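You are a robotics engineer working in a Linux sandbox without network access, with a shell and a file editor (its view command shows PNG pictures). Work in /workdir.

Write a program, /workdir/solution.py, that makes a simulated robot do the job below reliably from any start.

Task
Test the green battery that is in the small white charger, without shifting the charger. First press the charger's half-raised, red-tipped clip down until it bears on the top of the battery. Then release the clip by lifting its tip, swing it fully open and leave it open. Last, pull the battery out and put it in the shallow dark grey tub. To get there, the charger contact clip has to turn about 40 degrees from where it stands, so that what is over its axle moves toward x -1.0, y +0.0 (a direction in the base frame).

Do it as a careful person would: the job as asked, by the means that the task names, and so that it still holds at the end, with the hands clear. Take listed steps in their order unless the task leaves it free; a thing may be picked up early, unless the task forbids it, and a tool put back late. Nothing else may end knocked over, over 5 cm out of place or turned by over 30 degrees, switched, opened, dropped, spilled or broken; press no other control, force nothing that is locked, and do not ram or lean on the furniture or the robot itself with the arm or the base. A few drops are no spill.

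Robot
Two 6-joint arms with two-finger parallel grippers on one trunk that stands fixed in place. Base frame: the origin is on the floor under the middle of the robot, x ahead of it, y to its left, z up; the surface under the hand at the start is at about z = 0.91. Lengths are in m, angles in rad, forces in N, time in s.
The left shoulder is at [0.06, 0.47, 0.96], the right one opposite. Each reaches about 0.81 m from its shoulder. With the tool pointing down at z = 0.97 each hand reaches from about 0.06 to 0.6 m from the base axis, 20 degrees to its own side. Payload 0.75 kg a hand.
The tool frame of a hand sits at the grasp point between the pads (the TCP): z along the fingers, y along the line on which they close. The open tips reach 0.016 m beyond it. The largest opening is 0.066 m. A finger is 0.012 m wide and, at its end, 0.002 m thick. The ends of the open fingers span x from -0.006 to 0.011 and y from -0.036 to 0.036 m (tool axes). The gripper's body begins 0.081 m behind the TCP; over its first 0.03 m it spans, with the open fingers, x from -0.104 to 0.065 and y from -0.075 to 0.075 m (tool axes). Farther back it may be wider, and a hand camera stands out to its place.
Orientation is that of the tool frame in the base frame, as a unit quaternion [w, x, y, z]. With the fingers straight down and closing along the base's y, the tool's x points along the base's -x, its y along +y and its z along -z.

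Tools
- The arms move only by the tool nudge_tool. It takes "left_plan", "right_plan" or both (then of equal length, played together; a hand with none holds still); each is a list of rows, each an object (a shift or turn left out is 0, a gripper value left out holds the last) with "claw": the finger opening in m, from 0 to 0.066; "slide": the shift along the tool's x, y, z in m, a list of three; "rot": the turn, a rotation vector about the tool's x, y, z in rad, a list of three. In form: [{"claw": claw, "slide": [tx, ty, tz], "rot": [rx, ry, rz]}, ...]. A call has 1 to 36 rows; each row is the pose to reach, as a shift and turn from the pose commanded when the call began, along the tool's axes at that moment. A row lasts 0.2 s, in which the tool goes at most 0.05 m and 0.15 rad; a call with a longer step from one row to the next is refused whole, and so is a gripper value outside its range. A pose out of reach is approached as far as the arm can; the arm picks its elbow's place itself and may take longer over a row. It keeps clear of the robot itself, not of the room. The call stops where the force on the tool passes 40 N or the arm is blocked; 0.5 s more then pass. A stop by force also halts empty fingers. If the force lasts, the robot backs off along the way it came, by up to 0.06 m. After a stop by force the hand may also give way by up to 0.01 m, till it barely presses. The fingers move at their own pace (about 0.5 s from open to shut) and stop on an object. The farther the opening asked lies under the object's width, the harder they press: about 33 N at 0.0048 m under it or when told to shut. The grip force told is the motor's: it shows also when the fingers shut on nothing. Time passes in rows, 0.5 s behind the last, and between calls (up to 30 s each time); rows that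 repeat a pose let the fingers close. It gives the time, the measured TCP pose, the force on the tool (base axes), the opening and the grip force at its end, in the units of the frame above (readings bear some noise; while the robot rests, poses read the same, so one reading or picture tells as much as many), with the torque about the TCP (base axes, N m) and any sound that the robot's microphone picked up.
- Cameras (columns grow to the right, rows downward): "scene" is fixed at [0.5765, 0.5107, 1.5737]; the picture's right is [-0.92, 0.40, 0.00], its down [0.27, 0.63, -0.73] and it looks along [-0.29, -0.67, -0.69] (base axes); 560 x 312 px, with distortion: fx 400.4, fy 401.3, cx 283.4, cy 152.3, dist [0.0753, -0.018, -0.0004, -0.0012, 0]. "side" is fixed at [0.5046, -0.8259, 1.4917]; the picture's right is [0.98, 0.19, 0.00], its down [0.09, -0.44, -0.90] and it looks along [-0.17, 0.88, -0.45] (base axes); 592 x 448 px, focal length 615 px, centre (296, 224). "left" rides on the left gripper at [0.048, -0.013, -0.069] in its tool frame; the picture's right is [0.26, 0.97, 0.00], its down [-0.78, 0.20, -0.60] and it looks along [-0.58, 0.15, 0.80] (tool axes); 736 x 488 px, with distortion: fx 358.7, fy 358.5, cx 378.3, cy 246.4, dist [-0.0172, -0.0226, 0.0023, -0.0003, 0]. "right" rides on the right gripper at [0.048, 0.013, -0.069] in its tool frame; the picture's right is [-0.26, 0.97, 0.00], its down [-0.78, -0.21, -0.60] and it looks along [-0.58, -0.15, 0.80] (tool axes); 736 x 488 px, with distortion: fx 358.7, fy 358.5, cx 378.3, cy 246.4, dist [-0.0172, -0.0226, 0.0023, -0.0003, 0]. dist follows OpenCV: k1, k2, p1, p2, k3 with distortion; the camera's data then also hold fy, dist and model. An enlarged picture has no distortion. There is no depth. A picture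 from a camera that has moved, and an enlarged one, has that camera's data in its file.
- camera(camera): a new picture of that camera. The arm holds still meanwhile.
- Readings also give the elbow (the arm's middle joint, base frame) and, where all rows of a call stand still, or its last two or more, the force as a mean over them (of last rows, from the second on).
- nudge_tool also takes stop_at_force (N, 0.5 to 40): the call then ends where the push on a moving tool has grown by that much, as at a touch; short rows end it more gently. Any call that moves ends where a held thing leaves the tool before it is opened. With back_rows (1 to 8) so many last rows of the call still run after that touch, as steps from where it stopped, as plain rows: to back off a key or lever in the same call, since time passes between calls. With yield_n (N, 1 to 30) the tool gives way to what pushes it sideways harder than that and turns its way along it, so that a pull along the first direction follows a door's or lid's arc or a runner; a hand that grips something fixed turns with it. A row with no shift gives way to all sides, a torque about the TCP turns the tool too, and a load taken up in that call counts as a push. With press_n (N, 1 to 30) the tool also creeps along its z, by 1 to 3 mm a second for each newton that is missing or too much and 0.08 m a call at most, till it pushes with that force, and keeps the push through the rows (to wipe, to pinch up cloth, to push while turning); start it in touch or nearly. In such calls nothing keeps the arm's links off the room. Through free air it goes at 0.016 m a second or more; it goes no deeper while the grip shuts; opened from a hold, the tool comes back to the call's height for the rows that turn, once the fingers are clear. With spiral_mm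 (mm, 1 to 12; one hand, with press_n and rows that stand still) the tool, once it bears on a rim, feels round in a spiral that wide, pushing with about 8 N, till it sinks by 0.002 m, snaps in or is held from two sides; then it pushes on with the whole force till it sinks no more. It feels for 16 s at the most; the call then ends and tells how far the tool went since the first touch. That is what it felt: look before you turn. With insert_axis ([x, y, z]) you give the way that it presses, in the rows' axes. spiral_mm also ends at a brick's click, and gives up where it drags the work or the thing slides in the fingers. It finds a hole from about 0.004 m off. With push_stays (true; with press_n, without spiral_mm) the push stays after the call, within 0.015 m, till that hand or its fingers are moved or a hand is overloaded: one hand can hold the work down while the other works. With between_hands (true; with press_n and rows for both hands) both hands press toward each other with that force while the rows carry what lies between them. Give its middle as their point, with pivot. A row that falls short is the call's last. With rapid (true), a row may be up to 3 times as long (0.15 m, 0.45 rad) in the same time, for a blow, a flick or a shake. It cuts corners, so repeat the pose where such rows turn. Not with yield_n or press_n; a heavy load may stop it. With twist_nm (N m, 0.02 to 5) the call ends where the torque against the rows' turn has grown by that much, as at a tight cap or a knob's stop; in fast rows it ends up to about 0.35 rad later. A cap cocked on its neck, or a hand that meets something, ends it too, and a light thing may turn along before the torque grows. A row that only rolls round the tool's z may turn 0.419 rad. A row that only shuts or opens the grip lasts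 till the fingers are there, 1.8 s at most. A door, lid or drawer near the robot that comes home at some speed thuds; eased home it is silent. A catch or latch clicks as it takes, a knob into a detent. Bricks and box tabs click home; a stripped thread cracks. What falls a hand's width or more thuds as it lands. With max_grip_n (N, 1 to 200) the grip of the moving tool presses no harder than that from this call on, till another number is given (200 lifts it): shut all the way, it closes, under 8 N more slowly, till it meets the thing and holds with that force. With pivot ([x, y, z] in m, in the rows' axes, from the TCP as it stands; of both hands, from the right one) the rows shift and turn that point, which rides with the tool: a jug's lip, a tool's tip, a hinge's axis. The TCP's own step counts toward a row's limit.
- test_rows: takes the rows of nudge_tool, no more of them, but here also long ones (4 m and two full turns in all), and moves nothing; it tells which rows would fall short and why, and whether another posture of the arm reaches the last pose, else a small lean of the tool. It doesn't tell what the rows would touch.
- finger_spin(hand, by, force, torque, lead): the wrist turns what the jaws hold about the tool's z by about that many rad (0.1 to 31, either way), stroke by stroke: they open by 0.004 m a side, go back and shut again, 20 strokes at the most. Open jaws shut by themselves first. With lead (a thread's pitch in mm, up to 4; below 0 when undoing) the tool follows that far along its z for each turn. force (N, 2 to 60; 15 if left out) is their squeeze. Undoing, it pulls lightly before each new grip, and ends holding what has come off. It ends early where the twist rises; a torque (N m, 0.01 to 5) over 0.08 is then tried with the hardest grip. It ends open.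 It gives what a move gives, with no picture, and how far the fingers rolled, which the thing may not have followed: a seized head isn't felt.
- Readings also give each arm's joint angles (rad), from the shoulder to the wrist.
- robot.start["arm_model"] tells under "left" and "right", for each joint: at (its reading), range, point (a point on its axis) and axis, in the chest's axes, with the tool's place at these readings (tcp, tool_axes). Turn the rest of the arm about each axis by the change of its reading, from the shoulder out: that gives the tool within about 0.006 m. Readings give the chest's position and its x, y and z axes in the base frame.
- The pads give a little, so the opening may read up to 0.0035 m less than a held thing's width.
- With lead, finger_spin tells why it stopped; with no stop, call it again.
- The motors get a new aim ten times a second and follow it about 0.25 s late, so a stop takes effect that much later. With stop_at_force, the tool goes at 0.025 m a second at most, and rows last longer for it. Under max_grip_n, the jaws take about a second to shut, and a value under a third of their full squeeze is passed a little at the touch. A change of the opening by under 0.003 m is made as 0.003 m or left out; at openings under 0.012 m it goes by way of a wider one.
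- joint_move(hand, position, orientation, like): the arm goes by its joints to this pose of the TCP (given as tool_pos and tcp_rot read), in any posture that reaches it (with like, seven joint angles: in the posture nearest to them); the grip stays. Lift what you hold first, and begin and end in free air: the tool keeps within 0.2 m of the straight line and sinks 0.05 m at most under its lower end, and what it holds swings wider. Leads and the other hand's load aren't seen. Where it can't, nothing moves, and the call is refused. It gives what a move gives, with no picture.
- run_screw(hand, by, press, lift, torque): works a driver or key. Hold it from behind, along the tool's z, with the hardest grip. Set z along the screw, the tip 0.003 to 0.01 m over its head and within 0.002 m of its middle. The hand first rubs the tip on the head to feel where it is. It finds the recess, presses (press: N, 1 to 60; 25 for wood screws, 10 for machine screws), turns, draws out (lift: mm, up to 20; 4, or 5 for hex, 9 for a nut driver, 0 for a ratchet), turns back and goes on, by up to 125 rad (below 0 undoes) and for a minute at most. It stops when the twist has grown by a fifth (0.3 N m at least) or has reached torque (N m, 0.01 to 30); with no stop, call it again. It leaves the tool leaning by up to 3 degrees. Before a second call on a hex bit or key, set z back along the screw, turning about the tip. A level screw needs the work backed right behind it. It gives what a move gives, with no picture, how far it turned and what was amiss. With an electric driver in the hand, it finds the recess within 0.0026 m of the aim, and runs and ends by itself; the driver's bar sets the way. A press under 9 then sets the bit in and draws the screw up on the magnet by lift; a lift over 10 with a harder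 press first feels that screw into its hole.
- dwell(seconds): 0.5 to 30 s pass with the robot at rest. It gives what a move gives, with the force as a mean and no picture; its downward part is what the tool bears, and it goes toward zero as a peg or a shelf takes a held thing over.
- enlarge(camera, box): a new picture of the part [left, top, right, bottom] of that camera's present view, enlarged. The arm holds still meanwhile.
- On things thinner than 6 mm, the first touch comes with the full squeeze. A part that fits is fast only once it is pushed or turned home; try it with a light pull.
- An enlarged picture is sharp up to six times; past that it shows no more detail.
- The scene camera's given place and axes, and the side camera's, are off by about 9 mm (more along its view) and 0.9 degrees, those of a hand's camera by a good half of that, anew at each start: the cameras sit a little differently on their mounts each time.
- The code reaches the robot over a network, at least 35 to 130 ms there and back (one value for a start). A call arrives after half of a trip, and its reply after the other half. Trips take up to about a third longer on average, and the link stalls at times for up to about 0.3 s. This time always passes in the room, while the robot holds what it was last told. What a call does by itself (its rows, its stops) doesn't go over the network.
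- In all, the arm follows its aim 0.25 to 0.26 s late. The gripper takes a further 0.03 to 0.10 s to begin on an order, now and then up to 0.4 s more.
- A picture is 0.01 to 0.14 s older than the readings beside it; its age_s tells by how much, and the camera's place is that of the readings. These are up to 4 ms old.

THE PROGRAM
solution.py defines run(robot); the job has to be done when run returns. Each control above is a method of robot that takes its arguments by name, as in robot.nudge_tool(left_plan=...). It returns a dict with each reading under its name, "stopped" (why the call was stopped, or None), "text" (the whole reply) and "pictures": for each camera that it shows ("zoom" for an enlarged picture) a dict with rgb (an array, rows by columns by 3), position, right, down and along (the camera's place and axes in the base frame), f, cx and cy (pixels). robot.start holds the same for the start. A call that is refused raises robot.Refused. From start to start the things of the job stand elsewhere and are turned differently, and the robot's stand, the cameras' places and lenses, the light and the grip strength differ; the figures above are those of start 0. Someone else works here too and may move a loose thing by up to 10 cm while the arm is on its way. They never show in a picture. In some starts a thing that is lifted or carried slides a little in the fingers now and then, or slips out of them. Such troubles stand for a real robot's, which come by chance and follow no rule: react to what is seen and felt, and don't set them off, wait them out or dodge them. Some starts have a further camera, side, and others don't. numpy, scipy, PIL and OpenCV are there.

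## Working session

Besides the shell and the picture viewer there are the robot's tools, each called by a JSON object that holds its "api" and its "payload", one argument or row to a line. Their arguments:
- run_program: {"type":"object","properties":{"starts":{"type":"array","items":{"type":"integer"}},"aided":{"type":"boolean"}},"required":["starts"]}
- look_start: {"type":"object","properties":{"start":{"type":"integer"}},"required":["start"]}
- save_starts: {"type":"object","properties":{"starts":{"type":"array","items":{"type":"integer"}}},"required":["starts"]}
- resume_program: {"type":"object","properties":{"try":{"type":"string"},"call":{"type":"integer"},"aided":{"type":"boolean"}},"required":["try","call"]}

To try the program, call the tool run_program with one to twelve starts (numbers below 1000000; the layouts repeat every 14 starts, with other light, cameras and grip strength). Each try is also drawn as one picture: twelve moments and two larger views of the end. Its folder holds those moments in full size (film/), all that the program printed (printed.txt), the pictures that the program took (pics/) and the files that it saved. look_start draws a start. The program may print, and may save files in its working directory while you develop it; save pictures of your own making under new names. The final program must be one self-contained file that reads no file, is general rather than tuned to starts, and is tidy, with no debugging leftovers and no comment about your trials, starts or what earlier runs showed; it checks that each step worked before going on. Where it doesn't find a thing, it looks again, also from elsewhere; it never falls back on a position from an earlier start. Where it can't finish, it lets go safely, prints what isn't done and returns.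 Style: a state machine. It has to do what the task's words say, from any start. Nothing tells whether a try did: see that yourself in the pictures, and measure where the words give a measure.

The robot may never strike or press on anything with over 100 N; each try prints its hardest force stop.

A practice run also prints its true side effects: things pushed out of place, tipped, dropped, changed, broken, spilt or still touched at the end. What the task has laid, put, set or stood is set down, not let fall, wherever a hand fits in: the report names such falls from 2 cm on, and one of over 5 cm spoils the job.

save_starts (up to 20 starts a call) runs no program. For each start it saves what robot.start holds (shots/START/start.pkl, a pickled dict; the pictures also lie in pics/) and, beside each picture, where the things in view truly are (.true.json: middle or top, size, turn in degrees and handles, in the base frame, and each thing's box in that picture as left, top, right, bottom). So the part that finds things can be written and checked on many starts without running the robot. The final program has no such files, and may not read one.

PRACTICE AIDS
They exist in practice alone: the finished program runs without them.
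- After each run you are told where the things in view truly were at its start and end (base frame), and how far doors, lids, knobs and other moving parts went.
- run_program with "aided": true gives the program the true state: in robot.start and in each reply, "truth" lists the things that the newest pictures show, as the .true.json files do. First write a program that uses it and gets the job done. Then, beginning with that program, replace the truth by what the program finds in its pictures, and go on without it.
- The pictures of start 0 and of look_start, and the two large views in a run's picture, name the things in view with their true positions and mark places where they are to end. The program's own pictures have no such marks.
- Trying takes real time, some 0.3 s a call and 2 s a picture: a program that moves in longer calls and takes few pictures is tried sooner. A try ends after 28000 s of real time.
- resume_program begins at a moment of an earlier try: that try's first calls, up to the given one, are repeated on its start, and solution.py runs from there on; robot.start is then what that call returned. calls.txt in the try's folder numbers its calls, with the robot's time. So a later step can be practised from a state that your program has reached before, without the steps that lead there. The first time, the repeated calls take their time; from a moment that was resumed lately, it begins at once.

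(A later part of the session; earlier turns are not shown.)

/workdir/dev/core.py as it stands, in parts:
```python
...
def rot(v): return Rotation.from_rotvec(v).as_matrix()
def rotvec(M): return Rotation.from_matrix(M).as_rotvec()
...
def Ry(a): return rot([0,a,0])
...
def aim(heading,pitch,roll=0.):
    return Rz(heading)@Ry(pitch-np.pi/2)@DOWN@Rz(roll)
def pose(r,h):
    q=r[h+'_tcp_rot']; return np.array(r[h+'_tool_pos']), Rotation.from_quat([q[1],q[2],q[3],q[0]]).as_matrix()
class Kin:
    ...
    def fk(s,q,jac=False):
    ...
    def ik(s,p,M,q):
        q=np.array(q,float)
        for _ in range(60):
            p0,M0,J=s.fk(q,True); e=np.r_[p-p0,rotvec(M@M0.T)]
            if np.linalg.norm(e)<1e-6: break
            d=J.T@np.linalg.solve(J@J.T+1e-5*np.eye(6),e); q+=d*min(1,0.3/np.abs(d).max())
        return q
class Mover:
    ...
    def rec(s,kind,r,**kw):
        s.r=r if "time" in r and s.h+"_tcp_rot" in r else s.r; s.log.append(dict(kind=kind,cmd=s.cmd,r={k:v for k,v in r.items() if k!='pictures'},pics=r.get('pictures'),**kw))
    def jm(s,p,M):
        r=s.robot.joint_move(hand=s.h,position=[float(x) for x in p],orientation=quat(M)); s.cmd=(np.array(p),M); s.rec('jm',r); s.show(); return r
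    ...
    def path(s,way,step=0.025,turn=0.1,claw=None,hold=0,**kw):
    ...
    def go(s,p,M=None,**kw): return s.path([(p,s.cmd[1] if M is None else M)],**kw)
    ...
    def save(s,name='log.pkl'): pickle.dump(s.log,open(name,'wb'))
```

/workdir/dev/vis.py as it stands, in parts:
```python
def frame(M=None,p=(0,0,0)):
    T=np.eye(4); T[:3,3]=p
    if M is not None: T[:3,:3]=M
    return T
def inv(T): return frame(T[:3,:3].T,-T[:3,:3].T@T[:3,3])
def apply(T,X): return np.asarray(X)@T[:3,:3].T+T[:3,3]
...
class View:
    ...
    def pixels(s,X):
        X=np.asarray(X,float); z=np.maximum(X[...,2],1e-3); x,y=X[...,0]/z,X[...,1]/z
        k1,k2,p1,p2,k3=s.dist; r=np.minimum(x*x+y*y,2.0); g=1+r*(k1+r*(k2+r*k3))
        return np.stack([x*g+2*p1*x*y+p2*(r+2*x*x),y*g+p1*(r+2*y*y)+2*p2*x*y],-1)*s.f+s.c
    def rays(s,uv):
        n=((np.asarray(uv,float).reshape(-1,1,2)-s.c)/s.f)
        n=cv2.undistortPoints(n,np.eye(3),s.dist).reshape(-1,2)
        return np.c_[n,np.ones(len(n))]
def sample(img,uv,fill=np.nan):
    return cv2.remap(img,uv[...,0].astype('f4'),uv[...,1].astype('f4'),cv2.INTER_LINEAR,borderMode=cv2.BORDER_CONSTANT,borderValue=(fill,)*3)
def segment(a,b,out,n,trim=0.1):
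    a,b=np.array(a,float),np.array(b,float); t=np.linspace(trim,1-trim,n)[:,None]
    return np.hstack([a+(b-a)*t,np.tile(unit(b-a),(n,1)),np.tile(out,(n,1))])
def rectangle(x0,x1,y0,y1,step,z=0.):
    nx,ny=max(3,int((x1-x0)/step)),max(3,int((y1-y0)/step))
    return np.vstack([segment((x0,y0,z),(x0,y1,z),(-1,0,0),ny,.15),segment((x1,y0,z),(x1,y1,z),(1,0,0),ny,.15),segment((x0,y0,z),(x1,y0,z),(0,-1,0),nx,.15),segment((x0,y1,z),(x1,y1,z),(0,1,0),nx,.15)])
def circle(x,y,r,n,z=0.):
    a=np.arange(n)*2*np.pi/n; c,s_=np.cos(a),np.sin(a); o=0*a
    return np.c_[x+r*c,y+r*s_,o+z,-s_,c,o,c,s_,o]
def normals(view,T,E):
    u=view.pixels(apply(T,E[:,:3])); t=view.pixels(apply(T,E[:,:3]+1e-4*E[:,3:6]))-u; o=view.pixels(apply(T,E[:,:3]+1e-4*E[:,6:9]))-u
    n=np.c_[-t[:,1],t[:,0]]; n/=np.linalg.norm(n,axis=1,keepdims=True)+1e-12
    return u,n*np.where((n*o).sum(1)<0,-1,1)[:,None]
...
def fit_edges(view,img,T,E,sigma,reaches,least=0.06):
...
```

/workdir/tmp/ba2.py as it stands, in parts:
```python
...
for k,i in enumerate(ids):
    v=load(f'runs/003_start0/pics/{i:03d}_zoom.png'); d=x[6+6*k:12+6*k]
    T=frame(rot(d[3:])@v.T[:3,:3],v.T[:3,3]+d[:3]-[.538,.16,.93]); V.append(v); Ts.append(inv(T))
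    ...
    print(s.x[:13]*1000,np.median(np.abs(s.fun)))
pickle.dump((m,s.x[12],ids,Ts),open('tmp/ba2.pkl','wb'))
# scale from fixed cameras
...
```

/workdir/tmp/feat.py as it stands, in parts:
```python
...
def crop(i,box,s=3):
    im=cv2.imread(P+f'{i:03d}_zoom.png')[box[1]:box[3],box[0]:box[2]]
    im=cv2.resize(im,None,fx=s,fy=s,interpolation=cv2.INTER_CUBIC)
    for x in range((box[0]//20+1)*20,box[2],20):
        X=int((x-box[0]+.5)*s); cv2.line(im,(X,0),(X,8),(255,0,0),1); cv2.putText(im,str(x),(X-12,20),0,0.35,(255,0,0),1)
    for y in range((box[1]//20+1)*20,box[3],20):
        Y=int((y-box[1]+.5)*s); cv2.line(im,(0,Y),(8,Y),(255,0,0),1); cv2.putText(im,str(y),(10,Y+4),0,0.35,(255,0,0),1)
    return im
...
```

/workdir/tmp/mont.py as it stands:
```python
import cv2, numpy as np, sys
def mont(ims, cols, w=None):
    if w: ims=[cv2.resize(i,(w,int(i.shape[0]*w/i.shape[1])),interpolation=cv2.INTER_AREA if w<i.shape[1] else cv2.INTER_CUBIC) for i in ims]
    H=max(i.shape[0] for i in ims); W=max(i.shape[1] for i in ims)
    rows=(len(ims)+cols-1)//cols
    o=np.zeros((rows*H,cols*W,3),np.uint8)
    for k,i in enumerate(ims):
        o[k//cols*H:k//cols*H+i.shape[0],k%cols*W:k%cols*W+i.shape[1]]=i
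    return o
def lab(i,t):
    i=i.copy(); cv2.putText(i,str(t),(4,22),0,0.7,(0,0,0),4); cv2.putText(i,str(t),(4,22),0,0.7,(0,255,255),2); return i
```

View /workdir/tmp/a.png

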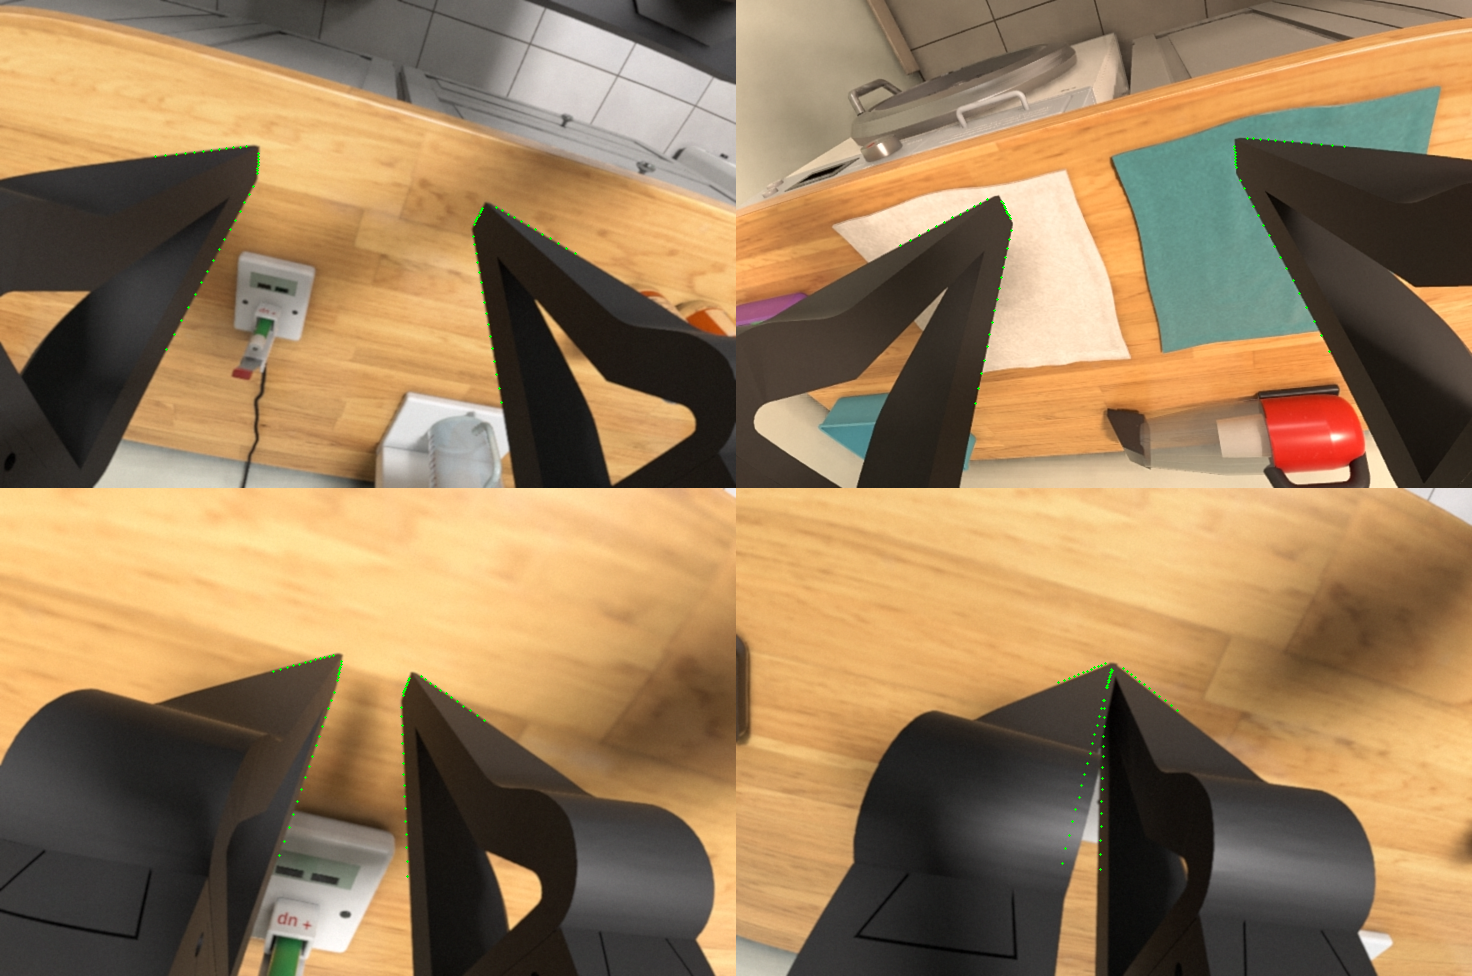

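```bash
cd /workdir; cat > dev/det.py <<'E'
TABLE_Z=0.91
DECK_Z=0.9265
MOUNT={'left':([0.048,-0.013,-0.0703],[0.256,0.9667,0.],[-0.577,0.153,0.802]),'right':([0.048,0.013,-0.0719],[-0.256,0.9667,0.],[-0.577,-0.153,0.802])}
def nominal_mount(h):
    p,r,a=MOUNT[h]; return frame(Rotation.from_matrix(np.array([r,np.cross(a,r),a]).T).as_matrix(),p)
def grey(view,blur=0.8): return cv2.GaussianBlur(view.rgb.astype('f4').mean(2),(0,0),blur)
def finger_edges(w):
    E=[]
    for s in (1,-1):
        y=w/2
        E+=[segment((-.0024,s*y,.016),(.0076,s*y,.016),(0,0,1),8,.2),
            segment((-.0024,s*y,.016),(-.0194,s*(y+.0045),-.034),(-1,-s,0),16,.05),
            segment((.0076,s*(y+.0017),.016),(.0139,s*(y+.014),-.014),(1,s,0),12,.08)]
    return np.vstack(E)
def calibrate(view,hand,w):
    g=grey(view,1); E=finger_edges(w); T=inv(nominal_mount(hand)); u,n=normals(view,T,E)
    ax=np.arange(-.02,.0201,.001); D=np.stack(np.meshgrid(ax,ax,ax[::2]),-1).reshape(-1,1,3); best=[]
    for part in np.array_split(D,4):
        U=view.pixels(apply(T,E[:,:3])[None]+part); a=sample(g,U+3*n,0); b=sample(g,U-3*n,0)
        best.append(np.clip((a-b)/(a+b+10),-.1,.3).mean(1))
    T=frame(None,D[np.argmax(np.concatenate(best)),0])@T
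    T,good,rms=fit_edges(view,g,T,E,[.005]*3+[.004]*3,(8,5,3),.12)
    return inv(T),good.mean(),rms
LCD=(-.0533,-.0314,.025); SCREW=(-.0075,.028,.0033); LAMP=(-.0400,-.0335,.0024,.0165)
DECK=np.vstack([rectangle(LCD[0],LCD[1],-LCD[2],LCD[2],.0025)]+[rectangle(LAMP[0],LAMP[1],a,b,.002) for a,b in((LAMP[2],LAMP[3]),(-LAMP[3],-LAMP[2]))]+[circle(SCREW[0],y,SCREW[2],12) for y in(SCREW[1],-SCREW[1])])
def on_plane(view,T,uv,z):
    d=view.rays(uv)@T[:3,:3].T; k=(z-T[2,3])/np.minimum(d[:,2],-1e-3)
    return T[:3,3]+d*k[:,None]
def fit_deck(view,g,T,reaches=(6,4,3,2)):
    return fit_edges(view,g,T,DECK,[.02]*3+[.06]*3,reaches,0.05)
def find_charger(view,cam):
    g=grey(view,0.7); spots=[]
    for size in (15,41):
        light=cv2.morphologyEx(g,cv2.MORPH_CLOSE,np.ones((size,size),np.uint8))
        n,lab_,st,cen=cv2.connectedComponentsWithStats((g<0.62*light).astype('u1'))
        for k in range(1,n):
            if 8<=st[k,4]<4000:
                P=on_plane(view,cam,cen[k]+np.array([[0,0],[1,0],[0,1]]),DECK_Z)
                area=st[k,4]*np.linalg.norm(np.cross(P[1]-P[0],P[2]-P[0]))
                if 35e-6<area<200e-6 and all(np.linalg.norm(P[0]-q)>.002 for q in spots): spots.append(P[0])
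    best=None; gap=LAMP[2]+LAMP[3]
    for a in spots:
        for b in spots:
            d=np.linalg.norm(a-b)
            if not 0.75*gap<d<1.3*gap: continue
            y=(a-b)/d; M=np.array([np.cross(y,[0,0,1]),y,[0,0,1]]).T
            mid=cam[:3,3]+((a+b)/2-cam[:3,3])*gap/d
            T=inv(cam)@frame(M,mid-M[:,0]*(LAMP[0]+LAMP[1])/2)
            px=view.f[0]/T[2,3]/1000
            T,good,rms=fit_deck(view,g,T,(max(4,3*px),max(3,2*px),3,2))
            if best is None or good.mean()>best[1]: best=(T,good.mean(),rms)
    return best
E
cat > tmp/lib.py <<'E'
import sys,json,glob,time; sys.path.insert(0,'tmp')
for _f in ('core','vis','det'): exec(open(f'dev/{_f}.py').read())
from mont import *
def load(f):
    c=json.load(open(f[:-4]+'.json')); c['rgb']=cv2.imread(f)[...,::-1]; return View(c)
def truth(st,name): return [t for t in json.load(open(f'shots/{st%14}/pics/000_scene.true.json'))['things'] if t['name']==name][0]
E
cat > tmp/t1.py <<'E'
exec(open('tmp/lib.py').read())
for i in range(14):
    s=pickle.load(open(f'shots/{i}/start.pkl','rb')); o=[]
    for h in('left','right'):
        v=View(s['pictures'][h]); t=time.time(); C,q,rms=calibrate(v,h,.066); p,M=pose(s,h); cam=frame(M,p)@C; t1=time.time()
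        r=find_charger(v,cam); o+=[h,round(q,2),round(rms,2),'|']
        if r and r[1]>.3:
            b=truth(i,'rechargeable battery')['centre']; W=frame(None,[b[0],b[1],DECK_Z])@inv(r[0])@inv(C)
            o+=[round(r[1],2),round(r[2],2),((W[:3,3]-p)*1000).round(1),np.degrees(rotvec(W[:3,:3]@M.T)).round(1)]
    print(i,*o,round(t1-t,2),round(time.time()-t1,2))
C=calibrate(load('runs/004_start0/pics/000_left.png'),'left',.066)[0]
for f in sorted(glob.glob('runs/004_start0/pics/0*_left.png'))+sorted(glob.glob('runs/005_start0/pics/0*_left.png')):
    v=load(f); read=v.T@inv(frame(None,[0,0,.0014])@nominal_mount('left')); r=find_charger(v,read@C)
    if not r: print(f,None); continue
    W=frame(None,[.538,.16,DECK_Z])@inv(r[0])@inv(C)
    print(f[-12:],round(r[1],2),round(r[2],2),W[:3,3],((W[:3,3]-read[:3,3])*1000).round(1),np.degrees(rotvec(W[:3,:3]@read[:3,:3].T)).round(2))
E
python3 tmp/t1.py
```

```text
0 left 1.0 0.18 | 0.95 0.39 [-5.8 -1.4  3.2] [-2.   2.4  0.4] right 1.0 0.13 | 0.11 0.01
1 left 1.0 0.14 | 1.0 0.4 [-1.8 -5.8 -0.9] [-0.  -1.1 -1.8] right 1.0 0.13 | 0.31 0.56 [213.5 470.5 -35.6] [  8.4   1.8 158.7] 0.11 0.03
2 left 1.0 0.15 | 0.88 0.28 [-7.  -0.3  4. ] [-3.   3.3 -0.9] right 1.0 0.14 | 0.11 0.04
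3 left 0.97 0.16 | 0.88 0.28 [-2.9 -4.8  0.9] [-0.3 -0.6  3. ] right 0.88 0.14 | 0.12 0.01
4 left 1.0 0.15 | 0.98 0.38 [-4.  -1.7  0.1] [-0.7  1.4  0.5] right 0.94 0.14 | 0.12 0.01
5 left 0.97 0.19 | 0.43 0.53 [ -53.4 -402.7   25.6] [  0.1   3.1 -22. ] right 0.97 0.17 | 0.11 0.01
6 left 1.0 0.15 | 0.92 0.34 [-4.7 -3.6  3.5] [-1.9  1.9  2.2] right 1.0 0.15 | 0.12 0.03
7 left 1.0 0.15 | right 0.99 0.17 | 0.12 0.01
8 left 0.99 0.14 | 0.9 0.4 [ 0.9 -6.3  1.4] [-0.4 -3.4 -2.5] right 0.97 0.13 | 0.11 0.04
9 left 1.0 0.17 | 0.88 0.27 [-0.1  0.2  1.3] [ 0.3 -0.1 -1.8] right 1.0 0.14 | 0.11 0.03
10 left 0.99 0.21 | 0.32 0.57 [731.3  44.2  14.5] [ -3.5   7.4 124.4] right 1.0 0.14 | 0.11 0.01
11 left 1.0 0.18 | 0.82 0.29 [-2.9  2.7  8. ] [ 0.   3.5 -0.1] right 0.99 0.21 | 0.49 0.68 [-124.9 1364.9  -31.4] [ -6.7  13.3 -10.1] 0.14 0.04
12 left 1.0 0.18 | 0.97 0.41 [5.8 1.5 1.1] [ 3.2 -2.1 -3.1] right 0.97 0.14 | 0.42 0.61 [568.1 336.   91.6] [-13.1   3.2 176.6] 0.11 0.04
13 left 0.92 0.12 | 0.99 0.39 [-1.9  1.6  0.6] [-1.5  1.8 -2. ] right 1.0 0.14 | 0.11 0.02
000_left.png 0.94 0.37 [0.2719 0.2186 1.1436] [-5.1 -2.1  3. ] [-2.11  2.34  0.34]
006_left.png 0.57 0.17 [0.4564 0.1647 1.0593] [ 0.5  3.8 -4.3] [-2.29  2.72  1.67]
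008_left.png 0.74 0.18 [0.475  0.1643 1.0289] [ 0.5  4.3 -4.2] [-2.26  2.59  1.96]
011_left.png 0.72 0.19 [0.4783 0.167  1.0249] [ 0.8  4.6 -4.3] [-2.27  2.57  2.01]
013_left.png 0.69 0.2 [0.4821 0.1675 1.0226] [ 0.6  4.2 -4.1] [-2.27  2.57  2.01]
015_left.png 0.62 0.21 [0.4859 0.1674 1.0228] [ 1.   4.4 -3.8] [-2.31  2.67  1.97]
017_left.png 0.62 0.2 [0.486  0.1673 1.0227] [ 0.9  4.4 -4. ] [-2.31  2.59  1.98]
019_left.png 0.77 0.2 [0.4825 0.1666 1.0185] [ 0.7  4.6 -4.4] [-2.35  2.47  2.01]
021_left.png 0.89 0.19 [0.4784 0.1661 1.0133] [ 0.5  4.9 -4.6] [-2.37  2.41  1.97]
024_left.png 0.99 0.22 [0.4754 0.1652 1.0102] [ 0.7  4.9 -4.6] [-2.38  2.37  1.97]
026_left.png 0.98 0.21 [0.476  0.1661 1.0104] [ 0.6  5.  -4.6] [-2.39  2.4   2.01]
028_left.png 0.92 0.21 [0.4781 0.1682 1.0109] [ 0.7  4.8 -4.4] [-2.35  2.49  2.03]
030_left.png 0.91 0.24 [0.4787 0.1718 1.0092] [ 0.7  4.8 -4.3] [-2.38  2.41  1.99]
032_left.png 0.88 0.21 [0.4783 0.176  1.0104] [ 0.4  5.  -4.3] [-2.48  2.39  2.  ]
034_left.png 0.89 0.21 [0.4779 0.1755 1.0105] [ 0.4  5.  -4.5] [-2.46  2.37  1.98]
037_left.png 0.88 0.2 [0.4768 0.1721 1.0135] [ 0.6  5.  -4.5] [-2.46  2.4   1.94]
039_left.png 0.86 0.22 [0.4762 0.1681 1.0182] [ 0.7  4.8 -4.2] [-2.31  2.43  2.  ]
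041_left.png 0.79 0.2 [0.4763 0.1642 1.0236] [ 0.6  4.5 -4.5] [-2.31  2.5   1.95]
043_left.png 0.8 0.19 [0.4766 0.1648 1.0237] [ 0.5  4.6 -4.3] [-2.4   2.48  1.88]
045_left.png 0.8 0.21 [0.4763 0.165  1.0234] [ 0.9  4.5 -4.4] [-2.28  2.52  1.96]
048_left.png 0.8 0.2 [0.4755 0.1657 1.0243] [ 0.5  4.4 -4.4] [-2.28  2.44  1.93]
050_left.png 0.75 0.18 [0.4761 0.1652 1.0284] [ 0.7  4.4 -4.3] [-2.31  2.58  1.88]
052_left.png 0.73 0.19 [0.4764 0.1646 1.0288] [ 0.5  4.5 -4.3] [-2.36  2.49  1.86]
054_left.png 0.73 0.2 [0.4772 0.1642 1.028 ] [ 0.8  4.6 -4.5] [-2.3   2.57  1.93]
056_left.png 0.8 0.2 [0.4767 0.165  1.0237] [ 0.6  4.6 -4.3] [-2.33  2.47  1.96]
059_left.png 0.82 0.21 [0.4766 0.1653 1.0206] [ 0.7  4.6 -4.6] [-2.35  2.49  1.96]
061_left.png 0.82 0.22 [0.4766 0.1653 1.0205] [ 0.8  4.5 -4.5] [-2.3   2.55  1.97]
063_left.png 0.82 0.21 [0.4764 0.1655 1.0202] [ 0.7  4.5 -4.6] [-2.28  2.47  1.97]
000_left.png 0.94 0.37 [0.2719 0.2186 1.1436] [-5.1 -2.1  3. ] [-2.11  2.34  0.34]
004_left.png 0.54 0.18 [0.4572 0.1653 1.0597] [ 0.8  3.7 -4. ] [-2.26  2.9   1.71]
006_left.png 0.8 0.22 [0.4803 0.1635 1.0246] [ 2.6  4.4 -0.3] [-2.84  2.19  1.91]
runs/005_start0/pics/009_left.png None
runs/005_start0/pics/011_left.png None
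013_left.png 0.96 0.2 [0.4741 0.1624 1.0368] [ 0.   1.1 -1.3] [-2.61  2.3   1.09]
018_left.png 0.26 0.53 [0.3497 0.1445 1.1273] [-111.9   27.    28.3] [ -0.04  -0.49 -16.17]
runs/005_start0/pics/022_left.png None
027_left.png 0.24 0.56 [0.3377 0.068  1.1932] [-123.3  -50.    93.2] [-4.07  2.67 16.79]
032_left.png 0.25 0.63 [ 0.2047 -0.2545  1.1245] [-255.9 -372.3   24.1] [-13.56  -0.16 112.39]
```

```bash
cd /workdir; cat > dev/exp4.py <<'E'
def run(robot):
    import io,contextlib
    s=robot.start; T={t['name']:t for t in s['truth']}
    b=np.array(T['rechargeable battery']['centre']); d=np.radians; rng=np.random.default_rng(1)
    with contextlib.redirect_stdout(io.StringIO()):
      for h,base,M in (('left',b+[-0.07,0,0.09],aim(0,d(50))),('right',np.array([.42,-.2,1.03]),aim(0.6,d(70)))):
        m=Mover(robot,h)
        m.jm(base,M); q0=m.kin.ik(base,M,m.r[h+'_joint angles']); q=q0.copy()
        for k in range(50):
            q=q0+0.6*(q-q0)+rng.normal(size=7)*[.02,.03,0,.03,.03,.03,.03]
            m.go(*m.kin.fk(q),step=rng.choice([.004,.01,.025]),turn=.05)
            if k%10==9: m.rec('dwell',robot.dwell(seconds=2))
        m.save(h+'.pkl'); m.jm(*pose(s,h))
E
cat dev/core.py dev/exp4.py > solution.py
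```

```text
(no output)
```

{"api": "run_program", "payload": {
  "starts": [0,4],
  "aided": true
}}

```text
start 0: the program ran to its end; ended at 168 s after 114 calls; force stops 0; side effects: none; picture: runs/006_start0/film.png
truly, at the start (base frame, m): charger contact clip middle [0.533, 0.16, 1.008], turned to 45.0 degrees (shut -4.0, open 100.0); rechargeable battery middle [0.538, 0.16, 0.955], turned 90.0 degrees; battery tub top [0.506, -0.104, 0.914], turned -14.0 degrees; teal hand towel middle [0.479, -0.369, 0.913], its own corners [[0.634, -0.517, 0.913], [0.636, -0.235, 0.914], [0.333, -0.227, 0.913], [0.33, -0.509, 0.915]], 100% lying open; battery charger middle [0.525, 0.16, 0.949], turned -90.0 degrees; white hand towel middle [0.479, -0.699, 0.913], its own corners [[0.634, -0.847, 0.913], [0.636, -0.565, 0.913], [0.333, -0.557, 0.913], [0.33, -0.839, 0.915]], 100% lying open; empty can middle [0.42, 0.55, 0.967], turned 56.0 degrees
truly, at the end (base frame, m): charger contact clip middle [0.533, 0.16, 1.008], turned to 45.0 degrees (shut -4.0, open 100.0); rechargeable battery middle [0.538, 0.16, 0.955], turned 90.0 degrees; battery tub top [0.506, -0.104, 0.914], turned -14.0 degrees; teal hand towel middle [0.479, -0.369, 0.913], its own corners [[0.634, -0.517, 0.913], [0.636, -0.235, 0.914], [0.333, -0.227, 0.913], [0.33, -0.509, 0.915]], 100% lying open; battery charger middle [0.525, 0.16, 0.949], turned -90.0 degrees; white hand towel middle [0.479, -0.699, 0.913], its own corners [[0.634, -0.847, 0.913], [0.636, -0.565, 0.913], [0.333, -0.557, 0.913], [0.33, -0.839, 0.915]], 100% lying open; empty can middle [0.42, 0.55, 0.967], turned 56.0 degrees; tumble dryer lint drawer middle [0.369, -0.676, 0.757],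 slid to 0.0 (shut 0.0, open 0.16)
truly, parts that move: charger contact clip turns from -4 (shut) to 100 (open) degrees: 45 at the start, 45 to 45 on the way, 45 at the end; dehumidifier power button slides from 0 (shut) to 3 (open) mm: -0 at the start, -0 to -0 on the way, -0 at the end; hand vacuum power button slides from 0 (shut) to 2 (open) mm: -0 at the start, -0 to -0 on the way, -0 at the end; tumble dryer lint drawer slides from 0 (shut) to 160 (open) mm: 0 at the start, 0 to 0 on the way, 0 at the end

start 4: the program ran to its end; ended at 159 s after 114 calls; force stops 0; side effects: none; picture: runs/006_start4/film.png
truly, at the start (base frame, m): charger contact clip middle [0.533, 0.06, 1.008], turned to 45.0 degrees (shut -4.0, open 100.0); rechargeable battery middle [0.538, 0.06, 0.955], turned 90.0 degrees; battery tub top [0.513, -0.193, 0.914], turned -113.0 degrees; battery tub middle [0.513, -0.193, 0.92], turned -113.0 degrees; battery charger middle [0.525, 0.06, 0.949], turned -90.0 degrees; empty can middle [0.42, 0.45, 0.967], turned 56.0 degrees
truly, at the end (base frame, m): charger contact clip middle [0.533, 0.06, 1.008], turned to 45.0 degrees (shut -4.0, open 100.0); rechargeable battery middle [0.538, 0.06, 0.955], turned 90.0 degrees; battery tub top [0.513, -0.193, 0.914], turned -113.0 degrees; battery tub middle [0.513, -0.193, 0.92], turned -113.0 degrees; battery charger middle [0.525, 0.06, 0.949], turned -90.0 degrees; empty can middle [0.42, 0.45, 0.967], turned 56.0 degrees
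truly, parts that move: charger contact clip turns from -4 (shut) to 100 (open) degrees: 45 at the start, 45 to 45 on the way, 45 at the end; dehumidifier power button slides from 0 (shut) to 3 (open) mm: -0 at the start, -0 to -0 on the way, -0 at the end; hand vacuum power button slides from 0 (shut) to 2 (open) mm: -0 at the start, -0 to -0 on the way, -0 at the end
```

```bash
cd /workdir; cat > tmp/t2.py <<'E'
exec(open('tmp/lib.py').read())
rows=[]
for st in (0,4):
  for h in('left','right'):
    s=pickle.load(open(f'shots/{st}/start.pkl','rb')); K=Kin(s,h); L=pickle.load(open(f'runs/006_start{st}/{h}.pkl','rb'))
    Q=[];C=[];Tau=[];kind=[]
    for e in L:
        r=e['r']; q=K.ik(*pose(r,h),r[h+'_joint angles']); Q.append(q); C.append(K.ik(*e['cmd'],q)); Tau.append(K.fk(q,True)[2].T@np.r_[r[h+'_contact_force'],r[h+'_moment']]); kind.append(e['kind'])
    Q,C,Tau=map(np.array,(Q,C,Tau)); E=(C-Q)*1000; dQ=np.diff(Q,axis=0)*1000; print(st,h,Q.mean(0),'dwell creep',np.abs(dQ[[k=='dwell' for k in kind[1:]]]).max(0).round(1))
    ims=[]
    for j in (0,1,3,4,5,6):
        a=np.polyfit(E[:,j]/1000,Tau[:,j],1); up=E[1:,j][dQ[:,j]>3]; dn=E[1:,j][dQ[:,j]<-3]
        print('  j',j,'kp %.1f e0 %.1f res %.1f'%(-a[0],-a[1]/a[0]*1000,np.std(Tau[:,j]-np.polyval(a,E[:,j]/1000))/-a[0]*1000),'up %.1f+-%.1f  down %.1f+-%.1f'%(up.mean(),up.std(),dn.mean(),dn.std()))
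        im=np.full((220,300,3),255,'u1'); cv2.line(im,(150,0),(150,220),(200,)*3); cv2.line(im,(0,70),(300,70),(200,)*3)
        for x,y,k in zip(dQ[:,j],E[1:,j],range(99)): cv2.circle(im,(int(150+2*x),int(70-3*y)),2,(255-4*k,0,4*k),-1)
        ims.append(im)
    rows.append(np.hstack(ims))
cv2.imwrite('tmp/a.png',np.vstack(rows))
E
python3 tmp/t2.py
```

```text
0 left [ 0.8313  0.2235  0.      1.5089 -0.5924  0.9982  1.0525] dwell creep [1.3 1.5 0.  4.2 2.9 3.1 2.4]
  j 0 kp 93.8 e0 -3.7 res 11.5 up 2.8+-1.3  down -2.7+-1.3
  j 1 kp 74.5 e0 -7.3 res 23.2 up -2.1+-2.5  down -38.3+-5.4
  j 3 kp 370.5 e0 -5.9 res 5.0 up -0.9+-6.1  down -15.5+-4.3
  j 4 kp 4.4 e0 43.3 res 128.4 up -0.1+-4.2  down -5.3+-3.1
  j 5 kp -39.4 e0 -19.1 res -55.7 up 2.5+-3.9  down -5.2+-3.6
  j 6 kp -1.2 e0 -7.7 res -41.7 up 2.3+-4.2  down -2.5+-3.6
0 right [ 0.6493  0.1016  0.      1.6037 -0.0123  1.0947  0.0563] dwell creep [3.4 3.5 0.  3.7 4.8 5.3 6.7]
  j 0 kp 55.1 e0 0.2 res 5.1 up 3.3+-1.8  down -2.4+-2.3
  j 1 kp 99.4 e0 -12.8 res 16.2 up -3.4+-3.6  down -35.4+-1.8
  j 3 kp 379.1 e0 -6.6 res 4.2 up -0.5+-2.5  down -14.3+-2.8
  j 4 kp 17.1 e0 -0.1 res 7.5 up 3.9+-2.6  down -2.9+-3.3
  j 5 kp 115.6 e0 0.2 res 14.0 up 4.1+-3.6  down -4.9+-3.9
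  j 6 kp 3.3 e0 1.3 res 17.4 up 3.6+-3.8  down -0.5+-4.5
4 left [ 0.9665  0.5197  0.      1.0612 -0.5944  1.2013  1.0793] dwell creep [2.  2.2 0.  6.4 2.5 7.7 3.6]
  j 0 kp 55.0 e0 -6.2 res 27.8 up 2.7+-1.2  down -2.8+-1.7
  j 1 kp 45.6 e0 -3.5 res 38.5 up -6.9+-9.4  down -45.0+-3.7
  j 3 kp 336.3 e0 -6.3 res 6.9 up -2.6+-6.0  down -15.0+-4.3
  j 4 kp 8.9 e0 19.0 res 52.2 up 0.4+-2.2  down -6.5+-3.0
  j 5 kp -2.3 e0 -297.8 res -1172.6 up 3.8+-4.7  down -3.5+-4.1
  j 6 kp 1.0 e0 9.7 res 45.2 up 2.7+-3.4  down -3.0+-3.6
4 right [ 0.6492  0.1036  0.      1.603  -0.0115  1.095   0.0563] dwell creep [2.5 1.4 0.  4.7 4.9 4.2 3.8]
  j 0 kp 97.4 e0 0.1 res 2.7 up 2.8+-1.5  down -2.2+-1.9
  j 1 kp 101.1 e0 -12.8 res 16.6 up -4.4+-1.9  down -36.3+-2.6
  j 3 kp 368.6 e0 -6.0 res 4.7 up 1.0+-3.4  down -15.1+-3.4
  j 4 kp 9.9 e0 -1.0 res 18.0 up 2.7+-2.7  down -3.2+-2.3
  j 5 kp 83.2 e0 0.0 res 22.5 up 2.6+-2.4  down -4.1+-3.6
  j 6 kp 4.4 e0 0.1 res 12.7 up 3.9+-3.6  down -2.3+-2.9
```

View /workdir/tmp/a.png

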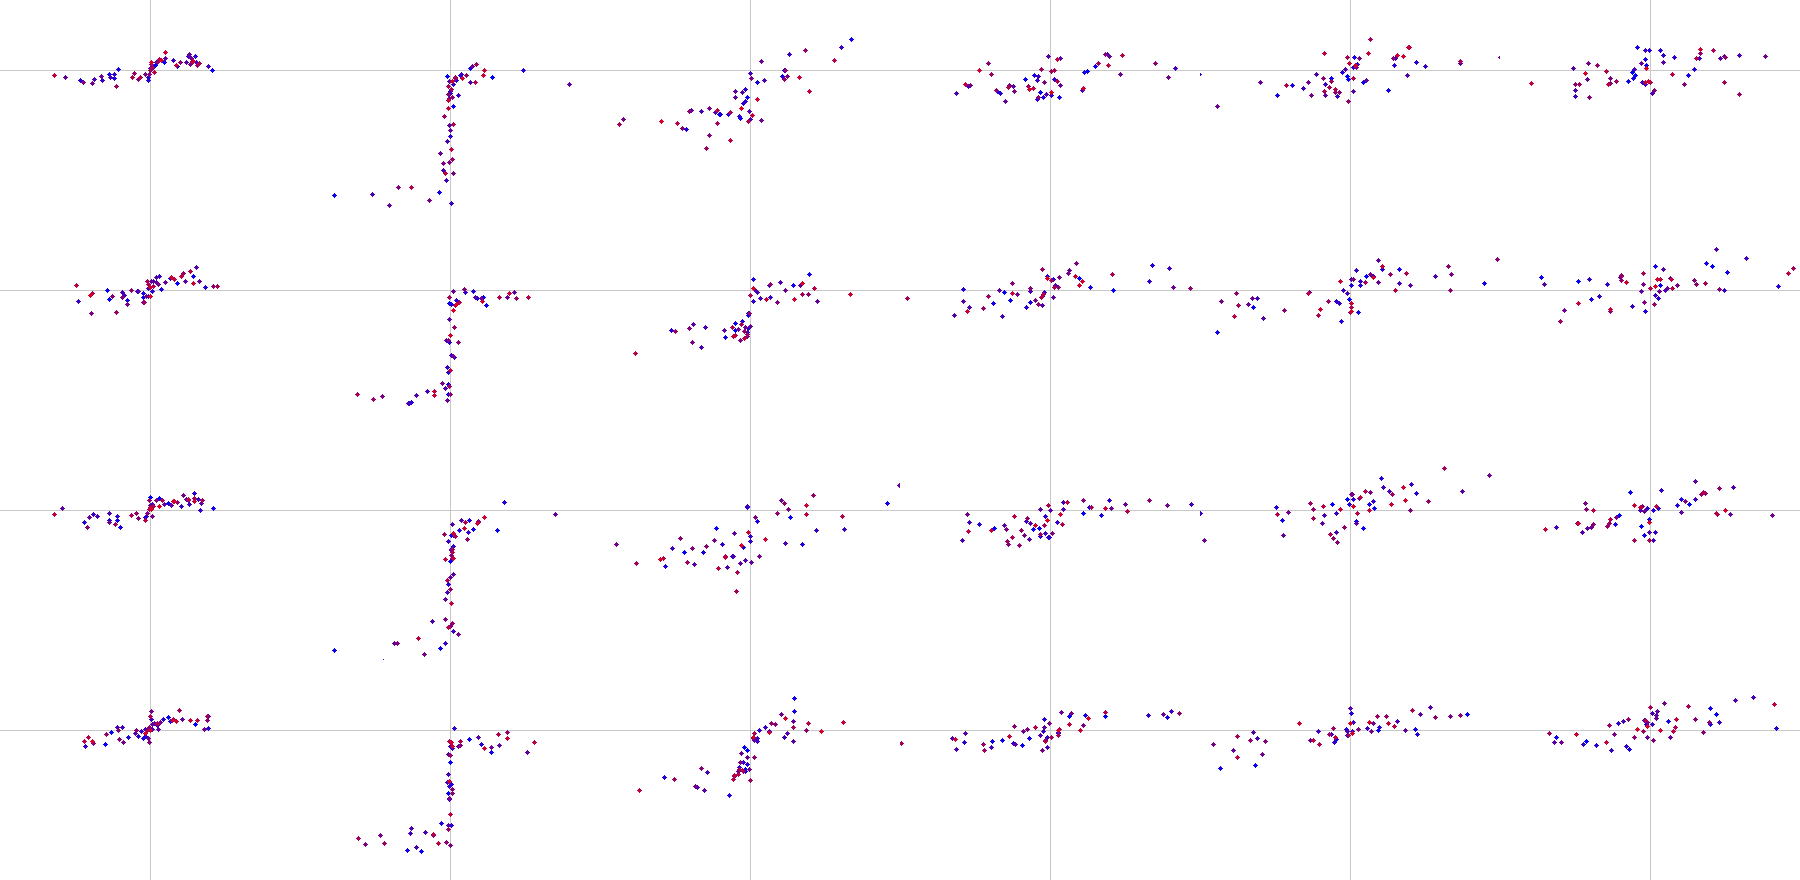

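```bash
cd /workdir; cat > tmp/wire.py <<'E'
def box(x0,x1,y0,y1,z0,z1,T=np.eye(4)):
    c=np.array([[x,y,z] for x in(x0,x1) for y in(y0,y1) for z in(z0,z1)]); c=apply(T,c)
    return [(c[a],c[b]) for a in range(8) for b in range(a) if bin(a^b).count('1')==1]
def ring(r,z,n=16):
    a=np.arange(n+1)*2*np.pi/n; P=np.c_[r*np.cos(a),r*np.sin(a),0*a+z]; return list(zip(P[:-1],P[1:]))
def wires(ang=45):
    C=frame(Ry(np.radians(ang)),[.020,0,.0555])
    return box(-.068,.042,-.04,.04,-.0165,0)+box(-.0125,.0125,-.0115,.0115,0,.021)+box(.015,.026,-.013,.013,0,.0605)+ring(.007,.052)+ring(.007,.038)+box(-.058,-.046,-.009,.009,-.001,.006,C)+box(-.046,0,-.007,.007,-.0005,.0005,C)
def draw(v,T,W,s=2,crop=None,col=(255,0,0)):
    im=cv2.resize(v.rgb[...,::-1],None,fx=s,fy=s,interpolation=cv2.INTER_CUBIC)
    for a,b in W:
        u=((v.pixels(apply(T,np.linspace(a,b,5)))+.5)*s-.5)*16
        cv2.polylines(im,[u.astype('i4')],False,col,1,cv2.LINE_AA,4)
    return im if crop is None else im[crop[1]*s:crop[3]*s,crop[0]*s:crop[2]*s]
E
cat > tmp/t3.py <<'E'
exec(open('tmp/lib.py').read()); exec(open('tmp/wire.py').read())
m,h,ids,Ts=pickle.load(open('tmp/ba2.pkl','rb')); ims=[]
for i,crop,s in((2,(230,30,380,300),3),(16,(260,90,490,450),2),(9,(280,150,440,400),3)):
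    v=load(f'runs/003_start0/pics/{i:03d}_zoom.png'); T=Ts[ids.index(i)].copy(); T[:3,3]*=1.0686
    ims.append(draw(v,T,wires(),s,crop))
cv2.imwrite('tmp/a.png',mont(ims,3))
E
python3 tmp/t3.py
```

```text
(no output)
```

View /workdir/tmp/a.png

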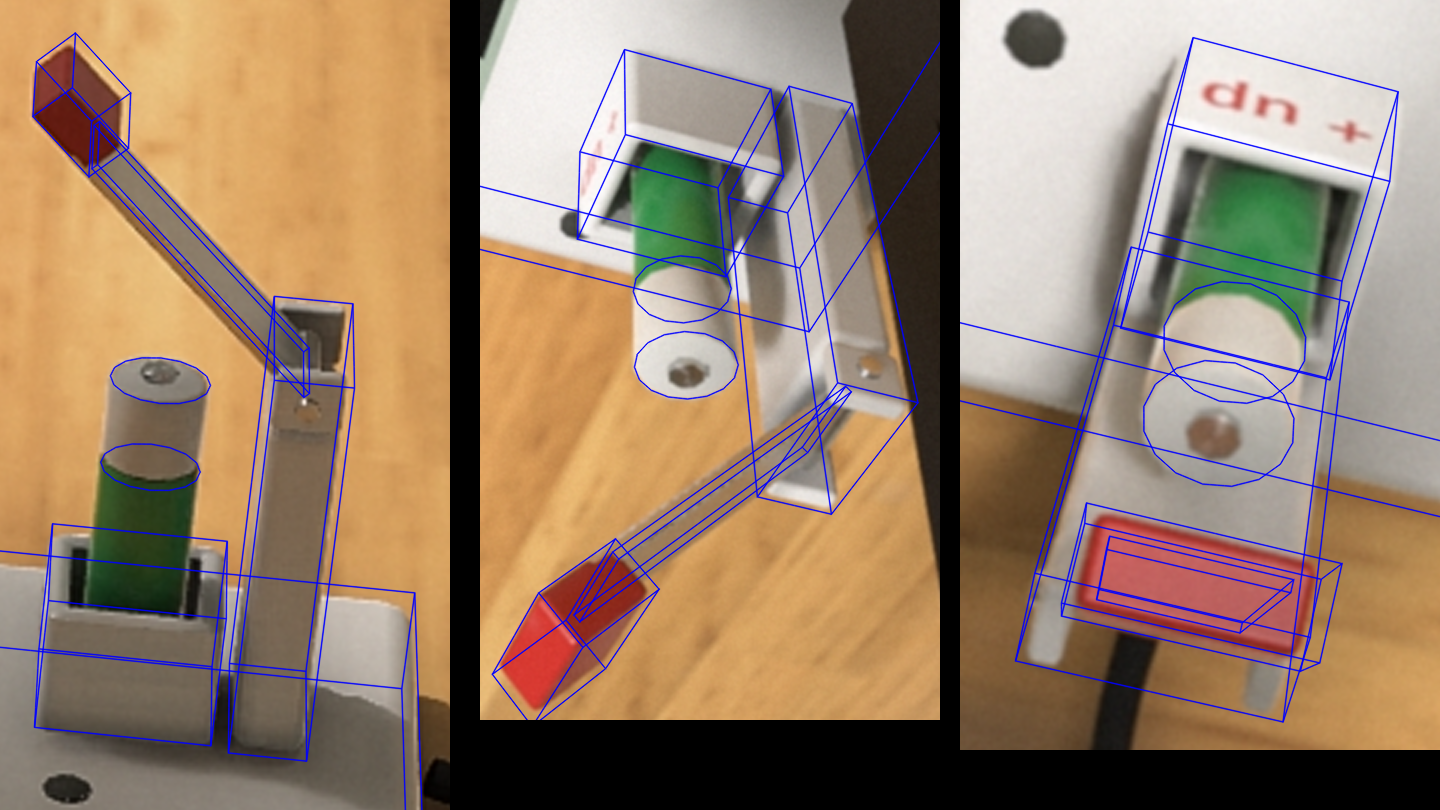

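```bash
cd /workdir; cat > dev/arm.py <<'E'
class Arm:
    def __init__(s,robot,h):
        s.robot=robot; s.h=h; s.kin=Kin(robot.start,h); s.mount=nominal_mount(h); s.dp=np.zeros(3); s.dR=np.eye(3)
        s.take(robot.start); s.aim=s.q.copy(); s.extra=np.zeros((2,7))
    def take(s,r):
        s.r=r; s.read=frame(*pose(r,s.h)[::-1]); s.width=r[s.h+'_gripper_width']
        s.q=s.kin.ik(s.read[:3,3],s.read[:3,:3],r[s.h+'_joint angles'])
    @property
    def T(s): return frame(s.dR@s.read[:3,:3],s.read[:3,3]+s.dp)
    def correct(s,T): s.dp=T[:3,3]-s.read[:3,3]; s.dR=T[:3,:3]@s.read[:3,:3].T
    def lead(s,q):
        p,M=s.kin.fk(q); r=np.linalg.norm((p-0.2*M[:,2]-s.kin.pt[1])[:2])
        return np.array([[2.5,-3,0,-.5,2,2.5,2.5],[-2.5,-(10+78*r),0,-15,-3,-3,-2.5]])*1e-3+s.extra
    def joints(s,T,q): return s.kin.ik(T[:3,3]-s.dp,s.dR.T@T[:3,:3],q)
    def move(s,way,step=0.02,turn=0.1,claw=None,hold=1,start=None,**kw):
        a=s.T if start is None else start; q=s.q if start is None else s.joints(start,s.q); aim=s.aim.copy(); aims=[]
        for b in way:
            rv=rotvec(a[:3,:3].T@b[:3,:3]); d=b[:3,3]-a[:3,3]; n=int(max(1,np.ceil(np.linalg.norm(d)/step),np.ceil(np.linalg.norm(rv)/turn)))
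            for i in range(1,n+1):
                q1=s.joints(frame(a[:3,:3]@rot(rv*i/n),a[:3,3]+d*i/n),q); up,down=s.lead(q1); dq=q1-q
                aim=np.where(dq>3e-4,q1+up,np.where(dq<-3e-4,q1+down,aim+dq)); aims.append(aim); q=q1
            a=b
        aims+=[aim]*hold
        p0,M0=s.kin.fk(s.aim); rows=[]
        for x in aims:
            p,M=s.kin.fk(x); rows.append({'slide':[float(v) for v in M0.T@(p-p0)],'rot':[float(v) for v in rotvec(M0.T@M)]})
            if claw is not None: rows[-1]['claw']=claw
        r=s.robot.nudge_tool(**{s.h+'_plan':rows},**kw); s.aim=aim; s.take(r)
        print(f"t={r['time']:.1f} to",way[-1][:3,3],'err',((s.T[:3,3]-way[-1][:3,3])*1000).round(1),'dq',((s.q-q)*1000).round(0),'F',r[s.h+'_contact_force'],'w',s.width,r[s.h+'_finger_force'],r['stopped'],[(k,r[k]) for k in r if 'reach' in k or 'sound' in k or 'hear' in k])
        return r
    def goto(s,T,tol=0.0015,tries=3,**kw):
        for _ in range(tries):
            s.move([T],**kw)
            if np.linalg.norm(s.T[:3,3]-T[:3,3])<tol: break
    def grip(s,w,n=3,**kw):
        r=s.robot.nudge_tool(**{s.h+'_plan':[{'claw':w}]*n},**kw); s.take(r); print('grip',s.width,r[s.h+'_finger_force'],r[s.h+'_contact_force'],s.T[:3,3])
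    def look(s):
        r=s.robot.camera(camera=s.h); s.truth=r.get('truth'); return View(r['pictures'][s.h])
def spy(robot,X,half=0.07,cam='side'):
    c=robot.start['pictures'][cam]; d=np.array(X)-c['position']; z=d@c['along']; H,W=c['rgb'].shape[:2]
    u=np.array([c['cx']+c['f']*(d@c['right'])/z, c['cy']+c['f']*(d@c['down'])/z]); w=c['f']/z*half
    r=robot.enlarge(camera=cam,box=[int(max(0,u[0]-w)),int(max(0,u[1]-w)),int(min(W,u[0]+w)),int(min(H,u[1]+w))])
    print('   truth',[(t['name'][-7:],t.get('now',t.get('centre')),t.get('tilt'),t.get('yaw')) for t in r.get('truth',[]) if t['name'] in('charger contact clip','rechargeable battery','battery charger')])
E
cat > dev/exp5.py <<'E'
def run(robot):
    s=robot.start; T={t['name']:t for t in s['truth']}
    b=np.array(T['rechargeable battery']['centre']); d=np.radians
    C=frame(None,[b[0],b[1],DECK_Z]); a=Arm(robot,'left')
    a.mount=calibrate(View(s['pictures']['left']),'left',.066)[0]
    def sight():
        v=a.look(); r=find_charger(v,a.T@a.mount)
        if r and r[1]>.55: a.correct(C@inv(r[0])@inv(a.mount))
        print('sight',r and r[1:],a.dp*1000,np.degrees(rotvec(a.dR)))
    def at(x,z,M,pt=(0,0,0)): return C@frame(M,np.array([x,0,z])-M@pt)
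    O=np.array([.020,.0555]); LOW=(.0076,0,.016); UP=(-.0024,0,.016)
    def arc(th,r,n): th=d(th); return O+r*np.array([-np.cos(th),np.sin(th)])+n*np.array([np.sin(th),np.cos(th)])
    see=lambda:spy(robot,b+[-.015,0,.035])
    M=aim(0,d(50))
    a.move([at(-.08,.11,M)],turn=.08); sight()
    a.goto(at(-.06,.08,M)); sight()
    a.grip(0.003)
    a.move([at(-.04,.125,M,LOW),at(*arc(56,.05,.005),M,LOW)],step=.01); see()
    for ths in ((50,45,40,35,30),(25,20,15),(10,5),(0,),(-4,),(-8,),(-12,)):
        a.move([at(*arc(t,.051,.005),M,LOW) for t in ths],step=.005); see()
    print(a.r['text'])
    a.move([at(-.035,.08,M,LOW)],step=.005); see()
    a.move([at(-.07,.08,M)],claw=.066); see(); sight()
    M=aim(0,d(30))
    a.move([at(-.075,.06,M)]); sight()
    a.goto(at(-.07,.045,M)); sight()
    a.grip(0.003)
    a.move([at(*arc(0,.07,-.012),M,UP)],step=.005)
    a.move([at(*arc(0,.049,-.012),M,UP)],step=.005); see()
    for ths in ((3,6),(10,15),(20,25,30),(35,40,45,50),(55,60,65,70),(75,80,85),(90,95),(100,),(105,)):
        a.move([at(*arc(t,.049,-.012+.011*min(1,t/60)),M,UP) for t in ths],step=.005); see()
    a.move([at(-.03,.11,M,UP)],step=.01); see()
    M=aim(0,d(40))
    a.move([at(-.06,.08,M)],claw=.066); sight()
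    G=(.0025,0,.006)
    a.goto(at(-.03,.06,M,G)); sight()
    a.goto(at(0,.040,M,G),step=.005,tol=.001); sight()
    a.goto(at(0,.040,M,G),step=.005,tol=.001); see()
    a.grip(0.022); a.grip(0.0,n=5); see(); a.look()
    for z in (.045,.05,.06,.07,.085):
        a.move([at(0,z,M,G)],step=.005); see()
    a.look()
E
cat dev/core.py dev/vis.py dev/det.py dev/arm.py dev/exp5.py > solution.py
```

```text
(no output)
```

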